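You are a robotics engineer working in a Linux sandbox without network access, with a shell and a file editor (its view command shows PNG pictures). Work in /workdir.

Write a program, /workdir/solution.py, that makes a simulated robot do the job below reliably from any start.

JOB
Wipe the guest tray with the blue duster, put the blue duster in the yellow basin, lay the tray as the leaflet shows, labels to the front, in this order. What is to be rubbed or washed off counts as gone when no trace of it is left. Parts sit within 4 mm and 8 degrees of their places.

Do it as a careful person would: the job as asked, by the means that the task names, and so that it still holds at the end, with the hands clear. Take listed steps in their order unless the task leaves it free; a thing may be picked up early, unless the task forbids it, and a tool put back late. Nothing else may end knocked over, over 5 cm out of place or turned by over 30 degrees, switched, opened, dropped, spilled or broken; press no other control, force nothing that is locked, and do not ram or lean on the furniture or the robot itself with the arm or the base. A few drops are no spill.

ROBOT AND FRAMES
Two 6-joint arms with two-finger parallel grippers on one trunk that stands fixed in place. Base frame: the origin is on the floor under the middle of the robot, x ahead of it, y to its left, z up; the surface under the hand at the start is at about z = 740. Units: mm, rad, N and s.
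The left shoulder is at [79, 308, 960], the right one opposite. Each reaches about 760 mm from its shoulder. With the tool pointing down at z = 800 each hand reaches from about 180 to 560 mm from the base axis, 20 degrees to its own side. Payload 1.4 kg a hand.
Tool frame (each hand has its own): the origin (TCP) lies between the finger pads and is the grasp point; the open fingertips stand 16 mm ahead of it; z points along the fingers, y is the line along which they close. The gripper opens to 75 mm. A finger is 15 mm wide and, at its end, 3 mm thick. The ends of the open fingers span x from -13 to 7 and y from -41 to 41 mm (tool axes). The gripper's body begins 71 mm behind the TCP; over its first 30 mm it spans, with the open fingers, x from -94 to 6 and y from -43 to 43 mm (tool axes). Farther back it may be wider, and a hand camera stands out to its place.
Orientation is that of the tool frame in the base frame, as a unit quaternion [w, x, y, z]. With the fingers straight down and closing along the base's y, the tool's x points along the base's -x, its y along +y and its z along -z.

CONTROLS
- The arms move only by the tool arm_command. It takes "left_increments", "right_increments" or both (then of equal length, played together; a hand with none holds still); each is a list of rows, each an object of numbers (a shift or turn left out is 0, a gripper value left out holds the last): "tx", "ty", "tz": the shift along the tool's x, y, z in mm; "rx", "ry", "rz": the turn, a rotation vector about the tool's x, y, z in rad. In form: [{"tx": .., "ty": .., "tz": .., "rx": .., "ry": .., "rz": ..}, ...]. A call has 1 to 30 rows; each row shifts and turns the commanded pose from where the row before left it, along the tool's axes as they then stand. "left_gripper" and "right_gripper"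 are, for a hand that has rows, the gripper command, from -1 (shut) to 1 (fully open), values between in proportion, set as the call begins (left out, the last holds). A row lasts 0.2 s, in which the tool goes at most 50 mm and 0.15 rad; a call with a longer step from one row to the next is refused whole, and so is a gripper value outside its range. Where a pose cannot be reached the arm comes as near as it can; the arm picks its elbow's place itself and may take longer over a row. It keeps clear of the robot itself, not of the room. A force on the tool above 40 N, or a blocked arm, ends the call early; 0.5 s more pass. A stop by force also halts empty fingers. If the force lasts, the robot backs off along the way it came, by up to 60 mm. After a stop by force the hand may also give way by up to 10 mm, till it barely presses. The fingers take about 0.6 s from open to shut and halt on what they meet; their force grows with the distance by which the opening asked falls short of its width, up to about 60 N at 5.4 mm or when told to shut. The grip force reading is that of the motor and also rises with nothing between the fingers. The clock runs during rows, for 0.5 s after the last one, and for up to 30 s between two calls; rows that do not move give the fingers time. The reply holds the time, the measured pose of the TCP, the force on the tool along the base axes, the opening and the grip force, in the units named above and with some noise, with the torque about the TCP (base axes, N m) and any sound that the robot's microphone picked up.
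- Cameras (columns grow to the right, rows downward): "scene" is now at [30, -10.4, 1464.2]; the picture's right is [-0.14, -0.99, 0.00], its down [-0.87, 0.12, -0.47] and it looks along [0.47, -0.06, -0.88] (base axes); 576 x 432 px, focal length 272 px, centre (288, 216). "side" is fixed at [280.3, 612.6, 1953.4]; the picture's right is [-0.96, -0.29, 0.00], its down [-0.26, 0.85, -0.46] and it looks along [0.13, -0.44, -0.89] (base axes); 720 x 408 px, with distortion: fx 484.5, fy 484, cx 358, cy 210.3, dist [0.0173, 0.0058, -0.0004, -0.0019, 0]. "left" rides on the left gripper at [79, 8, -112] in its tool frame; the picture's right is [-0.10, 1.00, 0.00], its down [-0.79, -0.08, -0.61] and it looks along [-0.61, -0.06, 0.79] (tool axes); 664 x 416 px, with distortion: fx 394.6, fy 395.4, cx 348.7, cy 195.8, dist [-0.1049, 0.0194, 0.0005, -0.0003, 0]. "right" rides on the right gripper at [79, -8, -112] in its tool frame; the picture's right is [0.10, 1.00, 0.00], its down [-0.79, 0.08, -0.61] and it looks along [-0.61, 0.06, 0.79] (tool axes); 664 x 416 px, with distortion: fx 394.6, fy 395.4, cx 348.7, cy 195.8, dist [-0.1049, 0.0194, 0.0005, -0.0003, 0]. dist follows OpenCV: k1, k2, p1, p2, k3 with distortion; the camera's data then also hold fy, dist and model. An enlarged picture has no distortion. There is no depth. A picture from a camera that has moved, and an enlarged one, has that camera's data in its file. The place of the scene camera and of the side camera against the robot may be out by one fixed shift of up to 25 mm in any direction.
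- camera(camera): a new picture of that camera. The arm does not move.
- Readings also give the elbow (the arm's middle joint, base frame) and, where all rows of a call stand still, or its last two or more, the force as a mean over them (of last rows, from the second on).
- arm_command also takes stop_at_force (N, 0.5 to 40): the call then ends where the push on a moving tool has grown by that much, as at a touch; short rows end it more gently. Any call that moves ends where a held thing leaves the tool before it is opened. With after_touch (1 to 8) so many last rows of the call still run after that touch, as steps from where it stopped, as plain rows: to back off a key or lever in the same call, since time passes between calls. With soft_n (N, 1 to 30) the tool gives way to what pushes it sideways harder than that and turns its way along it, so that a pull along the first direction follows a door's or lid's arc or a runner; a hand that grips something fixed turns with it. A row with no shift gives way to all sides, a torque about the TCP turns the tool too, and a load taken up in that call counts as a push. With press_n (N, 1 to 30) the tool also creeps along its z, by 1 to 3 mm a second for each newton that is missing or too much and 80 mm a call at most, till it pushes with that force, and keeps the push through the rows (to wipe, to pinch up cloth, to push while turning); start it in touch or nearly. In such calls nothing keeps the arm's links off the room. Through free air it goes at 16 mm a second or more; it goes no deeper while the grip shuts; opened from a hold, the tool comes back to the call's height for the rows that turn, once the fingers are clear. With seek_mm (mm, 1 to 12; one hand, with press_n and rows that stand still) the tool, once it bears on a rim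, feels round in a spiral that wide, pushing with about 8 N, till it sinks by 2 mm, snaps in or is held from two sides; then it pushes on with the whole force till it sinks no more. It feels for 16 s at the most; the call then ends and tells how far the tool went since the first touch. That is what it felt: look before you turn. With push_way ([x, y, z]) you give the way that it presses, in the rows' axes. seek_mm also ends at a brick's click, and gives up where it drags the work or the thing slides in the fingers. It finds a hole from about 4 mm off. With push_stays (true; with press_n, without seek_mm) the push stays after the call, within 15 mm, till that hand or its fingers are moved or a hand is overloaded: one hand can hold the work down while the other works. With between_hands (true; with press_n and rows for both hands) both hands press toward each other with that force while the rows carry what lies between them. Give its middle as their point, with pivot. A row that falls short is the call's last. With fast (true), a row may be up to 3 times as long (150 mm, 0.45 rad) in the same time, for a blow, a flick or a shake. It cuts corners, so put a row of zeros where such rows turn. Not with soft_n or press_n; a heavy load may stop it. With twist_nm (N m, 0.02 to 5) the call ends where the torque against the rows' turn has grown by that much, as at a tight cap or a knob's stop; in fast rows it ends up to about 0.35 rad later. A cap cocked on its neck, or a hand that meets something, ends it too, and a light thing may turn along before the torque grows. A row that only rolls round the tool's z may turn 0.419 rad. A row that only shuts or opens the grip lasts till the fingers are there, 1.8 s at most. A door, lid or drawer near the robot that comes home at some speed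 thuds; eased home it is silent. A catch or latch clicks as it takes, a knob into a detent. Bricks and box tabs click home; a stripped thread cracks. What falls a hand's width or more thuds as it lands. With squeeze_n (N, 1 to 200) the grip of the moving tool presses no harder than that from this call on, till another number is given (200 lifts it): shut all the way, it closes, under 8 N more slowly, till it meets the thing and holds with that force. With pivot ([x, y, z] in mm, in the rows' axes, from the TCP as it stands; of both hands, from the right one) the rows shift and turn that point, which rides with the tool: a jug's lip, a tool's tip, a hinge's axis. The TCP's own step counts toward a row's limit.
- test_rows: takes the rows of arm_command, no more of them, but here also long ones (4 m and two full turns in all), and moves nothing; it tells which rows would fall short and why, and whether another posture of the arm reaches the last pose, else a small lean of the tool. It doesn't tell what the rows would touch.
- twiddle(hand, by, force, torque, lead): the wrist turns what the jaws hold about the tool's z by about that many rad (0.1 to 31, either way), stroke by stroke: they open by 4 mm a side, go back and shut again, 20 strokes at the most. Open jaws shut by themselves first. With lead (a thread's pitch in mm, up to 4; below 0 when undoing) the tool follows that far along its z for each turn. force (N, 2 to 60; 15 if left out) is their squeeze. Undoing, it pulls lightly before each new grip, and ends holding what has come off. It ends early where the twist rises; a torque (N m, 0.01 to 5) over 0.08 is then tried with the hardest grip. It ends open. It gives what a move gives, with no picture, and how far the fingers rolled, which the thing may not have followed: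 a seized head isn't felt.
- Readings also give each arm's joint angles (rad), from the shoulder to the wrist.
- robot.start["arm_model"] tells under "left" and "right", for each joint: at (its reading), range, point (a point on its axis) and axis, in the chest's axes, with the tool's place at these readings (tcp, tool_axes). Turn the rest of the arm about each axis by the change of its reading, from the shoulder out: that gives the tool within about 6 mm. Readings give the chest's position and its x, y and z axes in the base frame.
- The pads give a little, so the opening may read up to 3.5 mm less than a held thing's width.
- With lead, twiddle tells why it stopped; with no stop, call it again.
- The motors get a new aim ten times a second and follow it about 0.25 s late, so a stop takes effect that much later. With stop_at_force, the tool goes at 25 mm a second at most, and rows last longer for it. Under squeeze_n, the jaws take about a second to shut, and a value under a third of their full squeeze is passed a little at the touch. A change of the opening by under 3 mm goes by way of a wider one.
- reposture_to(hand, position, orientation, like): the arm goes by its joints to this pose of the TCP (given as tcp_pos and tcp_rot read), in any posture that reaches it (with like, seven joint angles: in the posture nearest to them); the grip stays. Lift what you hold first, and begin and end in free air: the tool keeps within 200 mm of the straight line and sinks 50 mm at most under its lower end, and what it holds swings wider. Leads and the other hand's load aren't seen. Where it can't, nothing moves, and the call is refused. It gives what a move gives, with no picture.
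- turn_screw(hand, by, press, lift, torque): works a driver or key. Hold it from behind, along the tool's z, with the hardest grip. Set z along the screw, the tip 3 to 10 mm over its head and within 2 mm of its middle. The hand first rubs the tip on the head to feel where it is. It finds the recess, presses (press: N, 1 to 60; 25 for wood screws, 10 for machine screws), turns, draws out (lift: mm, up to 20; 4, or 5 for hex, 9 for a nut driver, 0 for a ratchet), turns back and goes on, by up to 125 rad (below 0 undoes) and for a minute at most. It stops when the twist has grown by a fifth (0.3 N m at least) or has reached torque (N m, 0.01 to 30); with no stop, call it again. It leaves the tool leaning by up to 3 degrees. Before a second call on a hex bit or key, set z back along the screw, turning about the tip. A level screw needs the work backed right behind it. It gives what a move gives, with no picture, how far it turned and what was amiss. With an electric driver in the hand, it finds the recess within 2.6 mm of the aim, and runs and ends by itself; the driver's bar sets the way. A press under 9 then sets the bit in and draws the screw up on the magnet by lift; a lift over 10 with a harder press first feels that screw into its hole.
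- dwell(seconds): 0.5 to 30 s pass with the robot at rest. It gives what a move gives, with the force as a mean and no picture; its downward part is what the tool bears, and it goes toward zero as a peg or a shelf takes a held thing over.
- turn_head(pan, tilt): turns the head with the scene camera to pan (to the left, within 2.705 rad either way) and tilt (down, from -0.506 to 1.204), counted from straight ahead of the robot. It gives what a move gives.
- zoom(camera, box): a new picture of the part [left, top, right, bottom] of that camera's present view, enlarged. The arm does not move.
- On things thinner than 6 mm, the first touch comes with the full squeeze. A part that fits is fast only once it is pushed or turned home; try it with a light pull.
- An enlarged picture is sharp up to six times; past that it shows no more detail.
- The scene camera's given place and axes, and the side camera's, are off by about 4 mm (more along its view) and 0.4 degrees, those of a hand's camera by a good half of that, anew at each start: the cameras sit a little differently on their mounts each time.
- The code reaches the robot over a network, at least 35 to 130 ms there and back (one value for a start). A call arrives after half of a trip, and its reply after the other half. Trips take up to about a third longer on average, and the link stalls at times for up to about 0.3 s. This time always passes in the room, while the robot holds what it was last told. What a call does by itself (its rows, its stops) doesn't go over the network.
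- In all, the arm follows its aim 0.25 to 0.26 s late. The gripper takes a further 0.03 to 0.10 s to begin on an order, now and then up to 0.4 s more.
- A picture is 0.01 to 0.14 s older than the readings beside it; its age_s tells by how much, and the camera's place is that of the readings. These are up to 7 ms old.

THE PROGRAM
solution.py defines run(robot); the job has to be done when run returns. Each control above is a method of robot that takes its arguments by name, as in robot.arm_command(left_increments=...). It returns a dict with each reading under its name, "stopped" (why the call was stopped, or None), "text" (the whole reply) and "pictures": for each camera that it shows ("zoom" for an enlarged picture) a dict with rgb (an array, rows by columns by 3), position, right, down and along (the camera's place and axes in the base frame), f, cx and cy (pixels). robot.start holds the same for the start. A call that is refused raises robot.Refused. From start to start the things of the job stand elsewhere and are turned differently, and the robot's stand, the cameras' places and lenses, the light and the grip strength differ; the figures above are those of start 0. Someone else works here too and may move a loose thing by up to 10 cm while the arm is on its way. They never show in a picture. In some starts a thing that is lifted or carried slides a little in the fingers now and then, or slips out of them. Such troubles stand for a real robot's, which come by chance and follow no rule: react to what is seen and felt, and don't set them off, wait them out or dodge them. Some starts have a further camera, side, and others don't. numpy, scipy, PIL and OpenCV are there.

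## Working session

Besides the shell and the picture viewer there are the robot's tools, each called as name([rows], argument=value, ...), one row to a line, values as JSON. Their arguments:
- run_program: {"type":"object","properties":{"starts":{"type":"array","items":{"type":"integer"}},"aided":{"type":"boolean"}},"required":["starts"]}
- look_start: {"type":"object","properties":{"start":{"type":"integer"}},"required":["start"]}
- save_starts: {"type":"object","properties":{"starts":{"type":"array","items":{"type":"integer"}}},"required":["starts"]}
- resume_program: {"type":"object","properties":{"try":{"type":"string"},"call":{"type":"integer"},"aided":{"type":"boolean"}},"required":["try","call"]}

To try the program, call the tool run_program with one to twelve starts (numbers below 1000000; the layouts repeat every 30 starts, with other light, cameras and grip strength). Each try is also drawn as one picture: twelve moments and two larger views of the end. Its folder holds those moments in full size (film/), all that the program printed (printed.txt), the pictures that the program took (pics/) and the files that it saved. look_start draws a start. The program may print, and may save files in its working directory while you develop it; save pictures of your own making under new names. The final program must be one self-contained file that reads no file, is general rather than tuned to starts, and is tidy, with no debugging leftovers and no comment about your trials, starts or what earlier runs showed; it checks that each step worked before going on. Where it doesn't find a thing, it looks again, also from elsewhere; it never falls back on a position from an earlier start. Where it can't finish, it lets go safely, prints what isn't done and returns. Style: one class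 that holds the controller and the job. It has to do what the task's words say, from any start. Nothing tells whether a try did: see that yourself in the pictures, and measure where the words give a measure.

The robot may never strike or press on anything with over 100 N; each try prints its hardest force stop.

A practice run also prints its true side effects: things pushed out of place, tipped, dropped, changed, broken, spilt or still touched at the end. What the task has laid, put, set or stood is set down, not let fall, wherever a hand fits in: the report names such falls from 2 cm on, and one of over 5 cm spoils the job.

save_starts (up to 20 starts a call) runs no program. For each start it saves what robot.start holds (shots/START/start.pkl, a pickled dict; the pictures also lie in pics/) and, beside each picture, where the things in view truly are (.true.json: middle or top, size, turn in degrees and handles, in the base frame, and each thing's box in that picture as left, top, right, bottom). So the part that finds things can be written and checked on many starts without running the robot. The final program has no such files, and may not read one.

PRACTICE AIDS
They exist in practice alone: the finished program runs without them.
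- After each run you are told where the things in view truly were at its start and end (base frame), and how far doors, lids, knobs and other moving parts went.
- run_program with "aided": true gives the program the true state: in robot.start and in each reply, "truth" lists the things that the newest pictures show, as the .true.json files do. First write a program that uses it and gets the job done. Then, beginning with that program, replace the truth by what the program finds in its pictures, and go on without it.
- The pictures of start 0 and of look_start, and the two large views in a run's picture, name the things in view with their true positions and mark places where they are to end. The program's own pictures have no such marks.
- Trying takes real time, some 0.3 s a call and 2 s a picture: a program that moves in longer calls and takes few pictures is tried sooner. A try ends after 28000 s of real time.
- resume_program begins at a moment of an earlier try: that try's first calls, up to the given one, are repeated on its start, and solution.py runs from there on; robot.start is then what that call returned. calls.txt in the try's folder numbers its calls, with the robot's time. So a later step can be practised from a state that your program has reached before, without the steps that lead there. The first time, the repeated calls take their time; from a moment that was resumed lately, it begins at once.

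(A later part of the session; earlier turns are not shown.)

```bash
cd /workdir && cat dev/geom.py dev/shapes.py dev/parts.py
```

```text
import time
from types import SimpleNamespace as Record

import cv2
import numpy as np
from scipy.ndimage import gaussian_filter1d, maximum_filter1d
from scipy.spatial import ConvexHull
from scipy.spatial.transform import Rotation

TABLE = 740.0
UP = np.array([0.0, 0.0, 1.0])


# ---------------------------------------------------------------- poses

def rot(vector):
    return cv2.Rodrigues(np.array(vector, float))[0]


def rotvec(R):
    return Rotation.from_matrix(R).as_rotvec()


def about(axis, angle):
    """Rotations about one coordinate axis, for an angle or an array of angles."""
    K = np.cross(np.eye(3), np.eye(3)[axis])
    angle = np.asarray(angle, float)[..., None, None]
    return np.eye(3) + np.sin(angle) * K + (1 - np.cos(angle)) * (K @ K)


def rx(angle):
    return about(0, angle)


def ry(angle):
    return about(1, angle)


def rz(angle):
    return about(2, angle)


def pose(R=np.eye(3), p=(0, 0, 0)):
    T = np.zeros(np.broadcast_shapes(np.shape(R)[:-2], np.shape(p)[:-1]) + (4, 4))
    T[..., :3, :3], T[..., :3, 3], T[..., 3, 3] = R, p, 1
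    return T


def flat(x, y, z, yaw=0.0):
    return pose(rz(yaw), (x, y, z))


def inv(T):
    R = np.swapaxes(T[..., :3, :3], -1, -2)
    return pose(R, -(R @ T[..., :3, 3:])[..., 0])


def squared(T):
    """The pose without the rounding errors that long chains of products leave in its axes."""
    return pose(Rotation.from_matrix(T[:3, :3]).as_matrix(), T[:3, 3])


def apply(T, points):
    """The points moved by a pose, or by each pose of an array."""
    points = np.asarray(points, float)
    origin = T[..., :3, 3] if T.ndim == 2 or points.ndim == 1 else T[..., None, :3, 3]
    return points @ np.swapaxes(T[..., :3, :3], -1, -2) + origin


def shifted(T, shift):
    return pose(T[..., :3, :3], T[..., :3, 3] + shift)


def twist(step, pivot):
    """The motion that turns by step[3:] about the pivot and shifts by step[:3]."""
    R = rot(step[3:])
    return pose(R, pivot - R @ pivot + step[:3])


def between(A, B):
    """Shift and rotation vector that lead from pose A to pose B, in base axes."""
    return np.r_[B[:3, 3] - A[:3, 3], rotvec(B[:3, :3] @ A[:3, :3].T)]


def heading(T):
    return np.arctan2(T[1, 0], T[0, 0])


def wrap(angle, period=2 * np.pi):
    return (angle + period / 2) % period - period / 2


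def unit(v):
    return v / np.maximum(np.linalg.norm(v, axis=-1, keepdims=True), 1e-9)


def dot(a, b):
    return (a * b).sum(-1)


def spread(*deviations):
    return np.diag(np.array(deviations, float) ** 2)


# ---------------------------------------------------------------- shapes
# A shape stands on z = 0 with its front towards -y. Its edges are rows of point, tangent, the two
# adjoining normals and rounding radius. Screens hide what is behind them; solids are kept clear of.

def outline(length, width, corner, step=4.0):
    """Points and outward normals round a rectangle with rounded corners (or a circle)."""
    points, normals = [], []
    half = np.array([length / 2 - corner, width / 2 - corner, 0])
    for k, signs in enumerate(([1, 1, 0], [-1, 1, 0], [-1, -1, 0], [1, -1, 0])):
        centre, after = half * signs, half * [-signs[1], signs[0], 0]
        count = int(np.ceil(corner * np.pi / 2 / step))
        for angle in (k + (np.arange(count) + 0.5) / max(count, 1)) * np.pi / 2:
            normals.append(rz(angle)[:, 0])
            points.append(centre + corner * normals[-1])
        count = int(np.linalg.norm(after - centre) / step)
        for share in (np.arange(count) + 0.5) / max(count, 1):
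            normals.append(rz((k + 1) * np.pi / 2)[:, 0])
            points.append(centre + (after - centre) * share + corner * normals[-1])
    return np.array(points), np.array(normals)


def brim(length, width, corner, z, facing=1, rounding=0.0, inward=False, x=0.0, step=4.0):
    """The edge between a wall and a level face that looks up (1) or down (-1)."""
    points, normals = outline(length, width, corner, step)
    normals = -normals if inward else normals
    level = np.tile(UP * facing, (len(points), 1))
    points = points + [x, 0, z] - rounding * (normals + level)
    return np.c_[points, np.cross(UP, normals), normals, level, np.full(len(points), rounding)]


def ring(diameter, z, **options):
    return brim(diameter, diameter, diameter / 2, z, **options)


def posts(length, width, low, high, rounding=0.0):
    """The four upright edges of a block."""
    return np.array([[sx * (length / 2 - rounding), sy * (width / 2 - rounding), z, *UP,
                      sx, 0, 0, 0, sy, 0, rounding]
                     for sx in (-1, 1) for sy in (-1, 1) for z in np.arange(low + 2, high - 1, 4.0)])


def block(length, width, height, rounding=0.0):
    return [brim(length, width, rounding, height, 1, rounding),
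            brim(length, width, rounding, 0, -1, rounding),
            posts(length, width, rounding, height - rounding, rounding)]


def lathe(profile):
    """Points on the wall of a turned body, whose outline depends on where it is seen from."""
    rows = []
    for (z0, r0), (z1, r1) in zip(profile, profile[1:]):
        count = int(np.hypot(z1 - z0, r1 - r0) / 4)
        for share in (np.arange(count) + 0.5) / max(count, 1):
            rows.append([z0 + (z1 - z0) * share, r0 + (r1 - r0) * share, (r1 - r0) / (z1 - z0)])
    return np.array(rows).reshape(-1, 3)


def convex(points):
    points = np.array(points, float)
    middle = points.mean(0)
    return Record(points=points, planes=np.unique(ConvexHull(points).equations.round(5), axis=0),
                  middle=middle, radius=np.linalg.norm(points - middle, axis=1).max())


def box(x, y, z):
    return convex([[a, b, c] for a in x for b in y for c in z])


def slab(length, width, height):
    return box((-length / 2, length / 2), (-width / 2, width / 2), (0, height))


def turned(profile):
    angles = np.arange(20) * np.pi / 10
    return convex([[r * np.cos(a), r * np.sin(a), z] for z, r in profile for a in angles])


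def solid(length, width, corner, low, high, wall=0.0, frame=np.eye(4)):
    """An upright prism with rounded corners; with a wall thickness, only its wall."""
    return Record(length=length, width=width, corner=corner, low=low, high=high, wall=wall, frame=frame)


def distance(points, body, T):
    """How far points lie outside a solid of a thing at T."""
    local = apply(inv(T @ body.frame), points)
    x = np.abs(local[..., 0]) - body.length / 2 + body.corner
    y = np.abs(local[..., 1]) - body.width / 2 + body.corner
    side = np.hypot(np.maximum(x, 0), np.maximum(y, 0)) + np.minimum(np.maximum(x, y), 0) - body.corner
    if body.wall:
        side = np.maximum(side, -side - body.wall)
    level = np.maximum(local[..., 2] - body.high, body.low - local[..., 2])
    return np.hypot(np.maximum(side, 0), np.maximum(level, 0)) + np.minimum(np.maximum(side, level), 0)


def surface(body):
    """Rows of point and normal, spread over the outside of a solid."""
    height = body.high - body.low
    step = np.sqrt(body.length * body.width + (body.length + body.width) * height) / 7
    rim, normals = outline(body.length, body.width, body.corner, step)
    rows = [np.c_[rim + z * UP, normals]
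            for z in np.linspace(body.low + 1, body.high - 1, int(height / step) + 2)]
    for share in (0.3, 0.65, 0.9):
        face = share * rim[::1 if share > 0.5 else 3]
        rows += [np.c_[face + z * UP, np.tile(facing * UP, (len(face), 1))]
                 for z, facing in ((body.low, -1), (body.high, 1))]
    rows = np.vstack(rows)
    return np.c_[apply(body.frame, rows[:, :3]), rows[:, 3:] @ body.frame[:3, :3].T]


# ---------------------------------------------------------------- the things of the job

ROUND, HALF_TURN, ONE_WAY = 24, 2, 1
ON_FACE, ON_SIDE, ON_HEAD = rx(np.pi / 2), ry(np.pi / 2), rx(np.pi)


def make_shape(edges, solids, screens=(), wall=(), pinches=(), turns=HALF_TURN, tumbles=(),
               floor=0.0, squeeze=20.0, lead=None, crisp=0.8, tinted=lambda points: True, face=None):
    """Turns is how often the outline repeats in a full turn, tumbles how it lies when tipped over.

    Floor is the height at which it carries what is put into it, lead how it enters its own place
    if that fits closely, crisp the share of its edges that a picture can be expected to show,
    tinted tells where it has its main colour, and face holds the lines of its flat label as boxes.
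    """
    skin = np.vstack([surface(body) for body in solids])
    rests = [pose(R, [0, 0, 0]) for R in (np.eye(3), *tumbles)]
    middle = (skin[:, :3].min(0) + skin[:, :3].max(0)) / 2
    for rest in rests:
        rest[:3, 3] = -np.r_[apply(rest, middle)[:2], apply(rest, skin[:, :3])[:, 2].min()]
    return Record(edges=np.vstack(edges), wall=lathe(wall), screens=list(screens), halo=1.0,
                  solids=solids, skin=skin, tinted=np.ones(len(skin), bool) & tinted(skin[:, :3]),
                  middle=middle, radius=np.linalg.norm(skin[:, :3] - middle, axis=1).max(),
                  height=skin[:, 2].max(), rests=rests, pinches=sum(pinches, []), turns=turns,
                  floor=floor, squeeze=squeeze, lead=lead, crisp=crisp, face=face)


def pinch(z, width, axis=None, cost=0.0, along=(0,), across=(0,)):
    """Places for the pads, which close along the thing's x (0), its y (1), or any diameter."""
    return [Record(point=np.array([x, y, z], float), width=width, axis=axis, cost=cost + abs(x) / 40)
            for x in along for y in across]


def leading(corner, lean, play, over=False):
    """A thing goes into, or over, its place leaning towards one corner, with that much play there."""
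    way = np.sign(corner) if corner[0] != corner[1] else unit(np.array(corner))
    return Record(corner=np.r_[corner, 0], lean=np.r_[lean, 0], way=np.r_[-way if over else way, 0], play=play)


def tub(length, width, corner, height, wall, top, bottom, floor, **options):
    inner = max(corner - wall / 2, 0)
    edges = [brim(length, width, corner, height, 1, top), brim(length, width, corner, 0, -1, bottom),
             brim(length - 2 * wall, width - 2 * wall, inner, height, 1, top, inward=True)]
    solids = [solid(length, width, corner, 0, height, wall), solid(length, width, corner, 0, floor)]
    x, y = length / 2, width / 2
    walls = [box(*(sign * np.array(spans)), (bottom / 2, height - top / 2)) for sign in (-1, 1)
             for spans in (((corner / 2 - x, x - corner / 2), (y - wall, y)), ((x - wall, x), (corner / 2 - y, y - corner / 2)))]
    return make_shape(edges, solids, walls, floor=floor, **options)


def holder(width, height, holes):
    pinches = [pinch(height / 2, width, 1, along=(0, -30, 30, -55, 55))]
    return make_shape(block(192, width, height) + holes, [solid(192, width, 0, 0, height)],
                      [slab(192, width, height)], pinches=pinches, tumbles=[ON_FACE, ON_HEAD],
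                      floor=5.0, squeeze=35.0, crisp=0.7)


def carton(height):
    pinches = [pinch(z, width, axis, cost + extra) for width, axis, cost in ((22, 1, 0), (45, 0, 0.4))
               for z, extra in ((height - 20, 0), (height - 10, 0.3), (height - 35, 0.6))]
    face = Record(frame=pose(ON_FACE, (0, -11, height - 25)), half=np.array([17.0, 17.0]),
                  boxes=[(-14.5, 14.5, 3.0, 8.0), (-6.5, 6.5, -8.7, -3.2)])
    return make_shape(block(45, 22, height), [solid(45, 22, 0, 0, height)], [slab(45, 22, height)],
                      pinches=pinches, tumbles=[ON_FACE, ON_SIDE, ON_HEAD], squeeze=15.0, face=face,
                      lead=leading((22.5, 11), (0.12, 0.17), 1.0))


def leaflet():
    lean = pose(rx(-0.533), (0, 0, 8))
    rim = brim(424, 294, 0, 0, rounding=0.0, step=8.0)
    board = lean @ pose(rx(np.pi / 2), (0, 0, 147))
    edges = np.c_[apply(board, rim[:, :3]), (rim[:, 3:12].reshape(-1, 3, 3) @ board[:3, :3].T).reshape(-1, 9),
                  rim[:, 12]]
    solids = [solid(424, 294, 0, -6, 0, frame=board), solid(424, 150, 0, 0, 6, frame=flat(0, 75, 0))]
    screen = convex(apply(board, box((-212, 212), (-147, 147), (-4, 0)).points))
    shape = make_shape([edges], solids, [screen], turns=ONE_WAY)
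    shape.rests = [np.eye(4)]
    return shape


TRAY = tub(354, 258, 3, 20, 8.1, 2.4, 3.9, 4.0, crisp=0.7)
BASIN = tub(190.4, 170.4, 20.8, 27.9, 3, 1, 9.8, 4.0, crisp=0.7,
            tinted=lambda points: np.abs(points[:, :2]).max(1) > 70)
DISH = tub(86, 58, 10.5, 18, 3.9, 1.1, 4.2, 4.0, crisp=0.55, tumbles=[ON_FACE, ON_HEAD],
           pinches=[pinch(10, 58, 1, along=(0, -15, 15, -26, 26)), pinch(15, 4, 0, 2.0, (0, -10, 10), (-41, 41)),
                    pinch(15, 4, 1, 2.0, (0, -22, 22), (-27, 27))])
LEAFLET = leaflet()
STAND = holder(52, 24, [ring(37, 24, inward=True, x=x) for x in (-69, -23, 23, 69)])
RACK = holder(40, 30, [brim(47, 24, 0, 30, inward=True, x=x) for x in (-60, 0, 60)])
TALL_CARTON, SHORT_CARTON = carton(100), carton(75)
BOTTLE = make_shape(
    [ring(23.6, 95, rounding=0.9, step=3), ring(23.6, 81.5, facing=-1, step=3), ring(35, 70.4),
     ring(35, 0, facing=-1, rounding=3.7)],
    [solid(35, 35, 17.5, 0, 74), solid(23.6, 23.6, 11.8, 74, 95)],
    [turned([(1, 17), (70.4, 17), (80.5, 11)]), turned([(81.5, 11.5), (94.5, 11.5)])],
    wall=[(3, 17.5), (70.4, 17.5)], turns=ROUND, tumbles=[ON_FACE],
    lead=leading((10, 10), (0.13, 0.13), 1.0),
    pinches=[pinch(57, 35), pinch(89.5, 23.6, cost=0.6), pinch(45, 35, cost=0.6)],
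    tinted=lambda points: (np.abs(points[:, 2] - 43) > 16) & (np.hypot(points[:, 0], points[:, 1]) > 13))
SOAP = make_shape(
    block(58, 38, 22, 4.5) + [brim(56, 15, 0, 22, inward=True)], [solid(58, 38, 4.5, 0, 22)],
    [convex(np.r_[slab(52, 32, 22).points, slab(58, 38, 16).points + [0, 0, 3]])],
    pinches=[pinch(z, width, axis, (z - 14) / 10, along) for z in (14, 17.5)
             for width, axis, along in ((58, 0, (0, -8, 8)), (38, 1, (0, -16, 16)))],
    tumbles=[ON_FACE, ON_SIDE, ON_HEAD], crisp=0.7,
    tinted=lambda points: (np.abs(points[:, 1]) > 8) | (points[:, 2] < 20),
    face=Record(frame=flat(0, 0, 22), half=np.array([25.0, 5.5]),
                boxes=[(-22.5, -16.6, -2.2, 4), (-16, -2.4, -2.2, 2.7), (-2, 1, -2.2, 3.6), (3.3, 7.7, -2.2, 4),
                       (8, 22.7, -2.2, 2.7), (17.7, 20.2, -3.8, -2.2)]))
COASTER = make_shape(
    [ring(60, 16, rounding=1.9), ring(60, 0, facing=-1, rounding=3.2),
     ring(51.9, 16, inward=True, rounding=0.8)], [solid(60, 60, 30, 0, 16, 5), solid(60, 60, 30, 0, 4)],
    wall=[(3, 30), (14, 30)], pinches=[pinch(8.5, 60), pinch(15, 6, None, 2.0, across=(-27, 27))],
    turns=ROUND, tumbles=[ON_HEAD, ON_FACE], floor=4.0, crisp=0.7)
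GLASS = make_shape(
    [ring(53.6, 85), ring(49.6, 85, inward=True), ring(45.3, 0, facing=-1)],
    [solid(50, 50, 25, 0, 45), solid(53.6, 53.6, 26.8, 45, 85)], [turned([(0, 22), (84, 26)])],
    wall=[(0, 22.65), (85, 26.8)],
    pinches=[pinch(70, 53), pinch(50, 51, cost=0.8)], turns=ROUND, tumbles=[ON_FACE, ON_HEAD],
    floor=74.2, lead=leading((16, 16), (0.08, 0.08), 2.0), crisp=0.55)
COVER = make_shape(
    [ring(58.7, 15.8, rounding=1.0), ring(58.7, 0, facing=-1)], [solid(58.7, 58.7, 29.35, 0, 15.8)],
    [turned([(0, 29), (15.5, 29)])], wall=[(0, 29.35), (15, 29.35)], pinches=[pinch(8.5, 58.7)],
    turns=ROUND, tumbles=[ON_HEAD, ON_FACE], squeeze=9.0, lead=leading((20, 20), (0.14, 0.14), 1.2, over=True))
DUSTER = make_shape([np.zeros((0, 13))], [solid(100, 100, 10, 0, 18)], [slab(104, 104, 18)],
                    pinches=[pinch(11, 31, 0), pinch(11, 31, 1)], turns=4, squeeze=200.0)
PLATE = Record(T=np.eye(4), shape=Record(
    solids=[solid(260, 850, 0, 600, 892, frame=flat(32, 0, 0))], middle=np.array([32.0, 0, 830]),
    radius=460.0, floor=0.0, screens=[box((-98, 162), (-425, 425), (830, 892))], halo=8.0))

# Logarithms of red and of blue over green and of green itself, against the table; the last's spread.
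COLOURS = {
    "table": (0.0, 0.0, -0.05, 0.22), "tray": (-0.01, 0.02, 0.58, 0.15), "white": (0.05, -0.055, 0.42, 0.3),
    "teak": (0.39, -0.5, -0.6, 0.55), "yellow": (0.21, -0.95, 0.0, 0.35), "green": (-0.46, -0.09, -0.1, 0.45),
    "pink": (0.28, -0.03, 0.0, 0.35), "sky": (-0.28, 0.28, -0.3, 0.4), "blue": (-0.21, 1.04, -0.9, 0.45),
    "slate": (-0.065, -0.02, -0.3, 0.3), "glass": (-0.11, -0.03, 0.1, 0.25)}

FIXTURES = [("tray", TRAY, "tray"), ("leaflet", LEAFLET, "white"), ("basin", BASIN, "yellow"),
            ("duster", DUSTER, "blue")]

# The leaflet, step by step: name, shape, colour, what it goes into, and where in that (right, back).
LAYOUT = [
    ("carton rack", RACK, "teak", "tray", (-58, 85)),
    ("bottle stand", STAND, "teak", "tray", (-58, 2)),
    ("soap dish", DISH, "slate", "tray", (-58, -75)),
    ("back coaster", COASTER, "teak", "tray", (118.5, 50)),
    ("front coaster", COASTER, "teak", "tray", (118.5, -45)),
    ("vanity kit", SHORT_CARTON, "white", "carton rack", (0, 0)),
    ("shower cap", SHORT_CARTON, "sky", "carton rack", (60, 0)),
    ("dental kit", TALL_CARTON, "green", "carton rack", (-60, 0)),
    ("conditioner", BOTTLE, "white", "bottle stand", (-23, 0)),
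    ("shower gel", BOTTLE, "green", "bottle stand", (23, 0)),
    ("shampoo", BOTTLE, "yellow", "bottle stand", (-69, 0)),
    ("body lotion", BOTTLE, "pink", "bottle stand", (69, 0)),
    ("soap", SOAP, "white", "soap dish", (0, 0)),
    ("back glass", GLASS, "glass", "back coaster", (0, 0)),
    ("front glass", GLASS, "glass", "front coaster", (0, 0)),
    ("back cover", COVER, "white", "back glass", (0, 0)),
    ("front cover", COVER, "white", "front glass", (0, 0))]
LAYOUT_STEPS = (5, 8, 12, 15, 17)


def make_things():
    """All things by name, as yet without a pose."""
    things = {}
    for name, shape, colour, *place in FIXTURES + LAYOUT:
        things[name] = Record(name=name, shape=shape, colour=colour, T=None, doubt=2.5,
                              tries=0, alarms=0, searches=0, missed_at=[],
                              holder=things[place[0]] if place else None, spot=place[1] if place else None)
        forget(things[name])
    return things


def middle_of(thing):
    return apply(thing.T, thing.shape.middle)


def lowest(shape, T):
    return apply(T, shape.skin[:, :3])[..., 2].min(-1)


def upright(T):
    return T[2, 2] > 0.95


def seat_in(thing, T):
    """Where the leaflet wants a thing whose holder stands at T, the latter turned to the front."""
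    return T @ flat(*thing.spot, thing.holder.shape.floor)


def due_pose(thing):
    """The place that the leaflet gives to a thing, by the tray."""
    return seat_in(thing, due_pose(thing.holder)) if thing.holder else thing.T


def home_pose(thing):
    """The same by its holder, as that stands."""
    holder = thing.holder
    front = heading(due_pose(holder))
    turn = 0.0 if holder.shape.turns == ROUND else wrap(heading(holder.T) - front, np.pi)
    return seat_in(thing, flat(*holder.T[:3, 3], front + turn))
```

```bash
cd /workdir && cat dev/track.py dev/arm.py
```

```text
# ---------------------------------------------------------------- where a hand truly is
# An arm's errors are learnt from its camera by a Kalman filter. They are: lasting offsets of the
# joints, offsets that fade as the arm moves on, the camera's seat, and the robot's stand.

LASTING, FADING, SEAT, STAND_ERROR = (slice(k, k + 6) for k in (0, 6, 12, 18))
FADING_SPREAD = np.array([2.0, 3.0, 3.0, 3.0, 3.0, 3.0]) / 1000
FIRST_ERRORS = np.r_[0, 0.004, [0] * 10, 0.8, 0, -1.1, 0, 0, 0, 3.5, 0, 3.3, 0, -0.0166, 0]
FIRST_DOUBT = spread(0.008, 0.007, 0.009, 0.033, 0.028, 0.035, *FADING_SPREAD, 2, 2, 3, *[0.004] * 3,
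                     9, 7, 2.5, 0.003, 0.005, 0.005)
TABLE_MIDDLE = np.array([400.0, 0.0, TABLE])


def make_arm(name, start):
    side, q = SIDES[name], read_joints(start, name)
    read = tool_pose(side, q)
    return Record(name=name, side=side, q=q, command=read, in_step=False, sag=SAG.copy(),
                  play=np.zeros(6), errors=FIRST_ERRORS.copy(), doubt=FIRST_DOUBT.copy(),
                  mount=inv(read) @ given_pose(start["pictures"][name]),
                  opening=FULL_OPENING, gap=FULL_OPENING, held=None, grip=None, parked=False, calibrated=False)


def note_joints(arm, q):
    keep = np.ones(24)
    keep[FADING] = np.exp(-np.linalg.norm(q - arm.q) / 1.5)
    arm.errors = arm.errors * keep
    arm.doubt = arm.doubt * np.outer(keep, keep) + FIRST_DOUBT * (1 - keep ** 2)
    arm.play = np.clip(arm.play - (q - arm.q), -BACKLASH, BACKLASH)
    arm.q = q


def true_joints(arm, q=None):
    """The angles that the joints truly have at these readings, or at the present ones."""
    q = arm.q if q is None else q
    return q + arm.errors[LASTING] + arm.errors[FADING] + arm.play + bending(q)


def true_tool(arm, q=None):
    return twist(arm.errors[STAND_ERROR], TABLE_MIDDLE) @ tool_pose(arm.side, true_joints(arm, q))


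def readings_for(arm, T):
    """The joint readings at which the tool truly has this pose, or each of these."""
    angles = solve_joints(arm.side, inv(twist(arm.errors[STAND_ERROR], TABLE_MIDDLE)) @ T)
    q = 2 * angles - true_joints(arm, angles)
    return q + angles - true_joints(arm, q)


def camera_seat(arm):
    return twist(arm.errors[SEAT], arm.mount[:3, 3]) @ arm.mount


def carry_over(lever):
    """Turns a shift and turn about one point into those about a point that lies a lever away."""
    return np.block([[np.eye(3), np.cross(np.eye(3), lever).T], [np.zeros((3, 3)), np.eye(3)]])


def camera_rates(arm, pivot):
    """How the camera shifts and turns, about the pivot, with each of the arm's errors."""
    tool = true_tool(arm)
    joints = joint_rates(arm.side, true_joints(arm), pivot)
    seat = carry_over(pivot - apply(tool, arm.mount[:3, 3])) @ np.kron(np.eye(2), tool[:3, :3])
    return np.hstack([joints, joints, seat, carry_over(pivot - TABLE_MIDDLE)])


def learn(arm, rates, prior, step, information):
    """Takes in a measurement that has moved its prior by a step and adds this information."""
    gain = arm.doubt @ rates.T @ np.linalg.inv(prior)
    arm.errors = arm.errors + gain @ step
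    arm.doubt = arm.doubt - gain @ (prior - np.linalg.inv(np.linalg.inv(prior) + information)) @ gain.T


def locate_camera(arm, view, landmarks):
    """Fits the hand's picture to the things around, learns from it, and tells how well they agree.

    Where they do not, the fit is tried again with more doubt about what has been learnt.
    """
    view.T = true_tool(arm) @ camera_seat(arm)
    pivot = view.T[:3, 3] + 220 * view.T[:3, 2]
    rates, least, results = camera_rates(arm, pivot), 0.42, []
    for doubt in (arm.doubt, arm.doubt + 0.25 * FIRST_DOUBT):
        prior = rates @ doubt @ rates.T + spread(0.4, 0.4, 0.4, 0.002, 0.002, 0.002)
        result = fit(view, landmarks, view.screens, pivot, 2 * prior, loose=True)
        result.placed = result.support > least and result.count > 30
        if result.placed:
            arm.doubt = doubt
            learn(arm, rates, prior, -result.step, result.information)
            view.T = inv(result.motion) @ view.T
            return result
        results.append(result)
        if result.count < 120:
            break
        least = max(result.support + 0.2, 0.55)
    return results[0]




# ---------------------------------------------------------------- the arms
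# Joints, from the shoulder out: swing, lift, elbow, wrist pitch, wrist roll, spin.

SIDES = {"left": 1.0, "right": -1.0}
JOINT_AXES = (2, 1, 1, 1, 0, 2)
LINKS = np.array([[20, 0, 0], [0, 0, 264], [-60, 0, 245], [0, 0, 74], [0, 0, 0], [44, 0, 166.3]])
JOINT_LOW = np.array([-2.55, -1.53, 0.26, -1.536, -1.53, -2.059])
JOINT_HIGH = np.array([2.55, 2.05, 3.05, 1.536, 1.53, 2.059])
FRICTION = np.array([4.5, 15.5, 6.5, 7.5, 9.3, 6.3]) / 1000
SAG = np.array([0.0, -1.3, -2.6, 0.0, 0.0, 0.0]) / 1000
SCATTER = np.array([1.8, 3.5, 4.5, 3.5, 2.2, 2.6]) / 1000
BACKLASH = np.array([2.4, 0.9, 0.4, 0.8, 1.5, 1.0]) / 1000
FULL_OPENING = 75.0


def chain(side, q):
    """Points on the joints' axes, the axes and the tool's pose, for one or many sets of angles."""
    R, p = np.eye(3), np.array([60, 300 * side, 960]) + np.zeros(q.shape[:-1] + (3,))
    points, axes = [], []
    for k, (axis, link) in enumerate(zip(JOINT_AXES, LINKS)):
        R = R @ about(axis, q[..., k])
        points.append(p)
        axes.append(R[..., axis])
        p = p + R @ link
    return np.stack(points, -2), np.stack(axes, -2), pose(R, p)


def tool_pose(side, q):
    return chain(side, q)[2]


def bending(q):
    """How far the joints give under the arm's weight, beyond what their readings show."""
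    upper, fore, wrist = np.moveaxis(np.cumsum(q[..., 1:4], -1), -1, 0)
    loads = np.stack([np.sin(upper), np.sin(fore - 0.24), np.sin(wrist), np.sin(q[..., 4]) * np.cos(wrist)], -1)
    return loads @ np.array([[0, 6.4, 0, 0, 0, 0], [0, 3.9, 2.4, 0, 0, 0], [0, 1.4, 0.9, 12.2, 0, 0],
                             [0, 0, 0, 0, 11.1, 0]]) / 1000


def joint_rates(side, q, point):
    """How a point that rides on the tool shifts and turns with each joint."""
    points, axes, _ = chain(side, q)
    return np.c_[np.cross(axes, point - points), axes].T


def solve_joints(side, T):
    """Joint angles for one or many tool poses; not a number where the arm is too short."""
    wrist = T[..., :3, 3] - T[..., :3, :3] @ LINKS[5] - [60, 300 * side, 960]
    swing = np.arctan2(wrist[..., 1], wrist[..., 0])
    M = rz(-swing) @ T[..., :3, :3]
    pitch = np.arctan2(M[..., 0, 2], M[..., 2, 2]) % (2 * np.pi)
    out = np.hypot(wrist[..., 0], wrist[..., 1]) - LINKS[0, 0] - LINKS[3, 2] * np.sin(pitch)
    up = wrist[..., 2] - LINKS[3, 2] * np.cos(pitch)
    upper, fore = np.linalg.norm(LINKS[1:3], axis=1)
    cosine = (out ** 2 + up ** 2 - upper ** 2 - fore ** 2) / (2 * upper * fore)
    bend = np.arccos(np.where(np.abs(cosine) < 1, cosine, np.nan))
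    lift = np.arctan2(out, up) - np.arctan2(fore * np.sin(bend), upper + fore * cosine)
    elbow = bend + np.arctan2(-LINKS[2, 0], LINKS[2, 2])
    return np.stack([swing, lift, elbow, pitch - lift - elbow, -np.arcsin(M[..., 1, 2].clip(-1, 1)),
                     np.arctan2(M[..., 1, 0], M[..., 1, 1])], -1)


def joint_room(q):
    """How far the angles stay from the nearest limit, the stretched elbow counting as nearer."""
    room = np.minimum(q - JOINT_LOW - [0, 0, 0.13, 0, 0, 0], JOINT_HIGH - q).min(-1)
    return np.nan_to_num(room, nan=-1.0)


def read_joints(reply, name):
    """The joint angles of a reply, refined by the tool's place, which is given more finely."""
    side, raw = SIDES[name], reply[name + "_joint angles"]
    q = np.array([-side * raw[0], raw[1], raw[3], raw[4], side * (np.pi / 2 - raw[5]), -side * raw[6]])
    place = tool_pose(side, q)[:3, 3]
    rates = joint_rates(side, q, place)[:3]
    return q + rates.T @ np.linalg.solve(rates @ rates.T + 300 ** 2 * np.eye(3),
                                         reply[name + "_tcp_pos"] - place)


def row_between(A, B):
    step = inv(A) @ B
    return np.r_[step[:3, 3], rotvec(step[:3, :3])]


def joint_line(start, end, count):
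    return start + (end - start) * np.linspace(0, 1, count + 1)[1:, None]


def tool_line(A, B, step, turn):
    """Poses that lead straight from A to B, at most a step and a turn apart."""
    move = between(A, B)
    count = int(max(np.linalg.norm(move[:3]) / step, np.linalg.norm(move[3:]) / turn)) + 1
    return np.array([twist(move * k / count, A[:3, 3]) @ A for k in range(1, count + 1)])


def least_joints(rates, miss):
    """The joint steps that best make up for a miss, given that each joint that moves adds scatter."""
    best, lowest_cost = np.zeros(6), np.inf
    for code in range(1, 64):
        used = (code >> np.arange(6)) % 2 == 1
        step = np.zeros(6)
        step[used] = np.linalg.lstsq(rates[:, used], miss, rcond=None)[0]
        cost = ((rates @ step - miss) ** 2).sum() + ((rates * SCATTER)[:, used] ** 2).sum()
        if cost < lowest_cost and np.abs(step[used]).min() > 0.0016:
            best, lowest_cost = step, cost
    return best


def finger_section(z):
    """Back edge and thickness of a finger at this height along the tool."""
    levels = (-70, -50, -40, -30, -15, 0, 16)
    return (np.interp(z, levels, (-97, -86, -62, -50, -35, -22, -6)),
            np.interp(z, levels, (28, 28, 25, 18, 10, 6, 3)))


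def hand_spheres():
    """Spheres that fill the hand: x, y, z, radius, and which way each moves as the fingers open."""
    rows = []
    for z in (14.5, 9, 3, -4, -12, -21, -31, -42, -56):
        back, thickness = finger_section(z)
        radius = thickness / 2
        count = int((7 - back - thickness) / max(thickness, 6)) + 2
        for x in np.linspace(back + radius, 7 - radius, count):
            rows += [[x, side * radius, z, radius, side] for side in (-1, 1)]
    rows += [[x, y, -84, 15, 0] for x in np.linspace(-84, -6, 5) for y in (-30, -10, 10, 30)]
    rows += [[-44, 0, z, radius, 0] for z, radius in ((-115, 36), (-145, 38), (-172, 45))]
    rows += [[x, 0, -113, 9, 0] for x in (10, 27, 44, 61)]
    rows += [[79.5 + x, y, -113.5 + z, 8.5, 0] for y in (-13, 0, 13) for x, z in ((1, 6), (6, -1), (-1, -6), (-6, 1))]
    return np.array(rows)


HAND_SPHERES = hand_spheres()


def hand_points(opening):
    """Middles of the hand's spheres in the tool frame, for one or many openings."""
    sideways = np.asarray(opening, float)[..., None] / 2 * HAND_SPHERES[:, 4]
    return HAND_SPHERES[:, :3] + sideways[..., None] * [0, 1, 0]


def arm_spheres(side, q, tool, opening):
    """Middles and radii of spheres that fill the hand, the wrist and the forearm."""
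    points = chain(side, q)[0]
    shares = np.array([[0.0], [0.25], [0.5], [0.75]])
    fore = points[..., 3:4, :] + shares * (points[..., 2:3, :] - points[..., 3:4, :])
    return (np.concatenate([apply(tool, hand_points(opening)), points[..., 4:5, :], fore], -2),
            np.r_[HAND_SPHERES[:, 3], [45] * 5])


def hand_shape(opening):
    """The hand as something that hides things from a camera."""
    def section(z, side):
        back, thickness = finger_section(z)
        return [[x, side * (opening / 2 + y), z] for x in (7, back) for y in (0, thickness)]

    fingers = [convex(section(low, side) + section(high, side))
               for side in (-1, 1) for low, high in ((16, -15), (-15, -40), (-40, -70))]
    return Record(halo=3.0, screens=fingers + [box((-97, 8), (-45, 45), (-100, -68)),
                                               box((-84, -4), (-40, 40), (-215, -100))])


def arm_shape(side, q):
    """The links of an arm and its camera as something that hides things from the head."""
    points, _, T = chain(side, q)
    cube = box((-1, 1), (-1, 1), (-1, 1)).points
    links = [(points[1], points[2], 42), (points[2], points[3], 45), (points[3], points[4], 42),
             (apply(T, [0, 0, -113]), apply(T, [80, 0, -113]), 22)]
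    return Record(halo=12.0, screens=[convex(np.r_[a + r * cube, b + r * cube]) for a, b, r in links])
```

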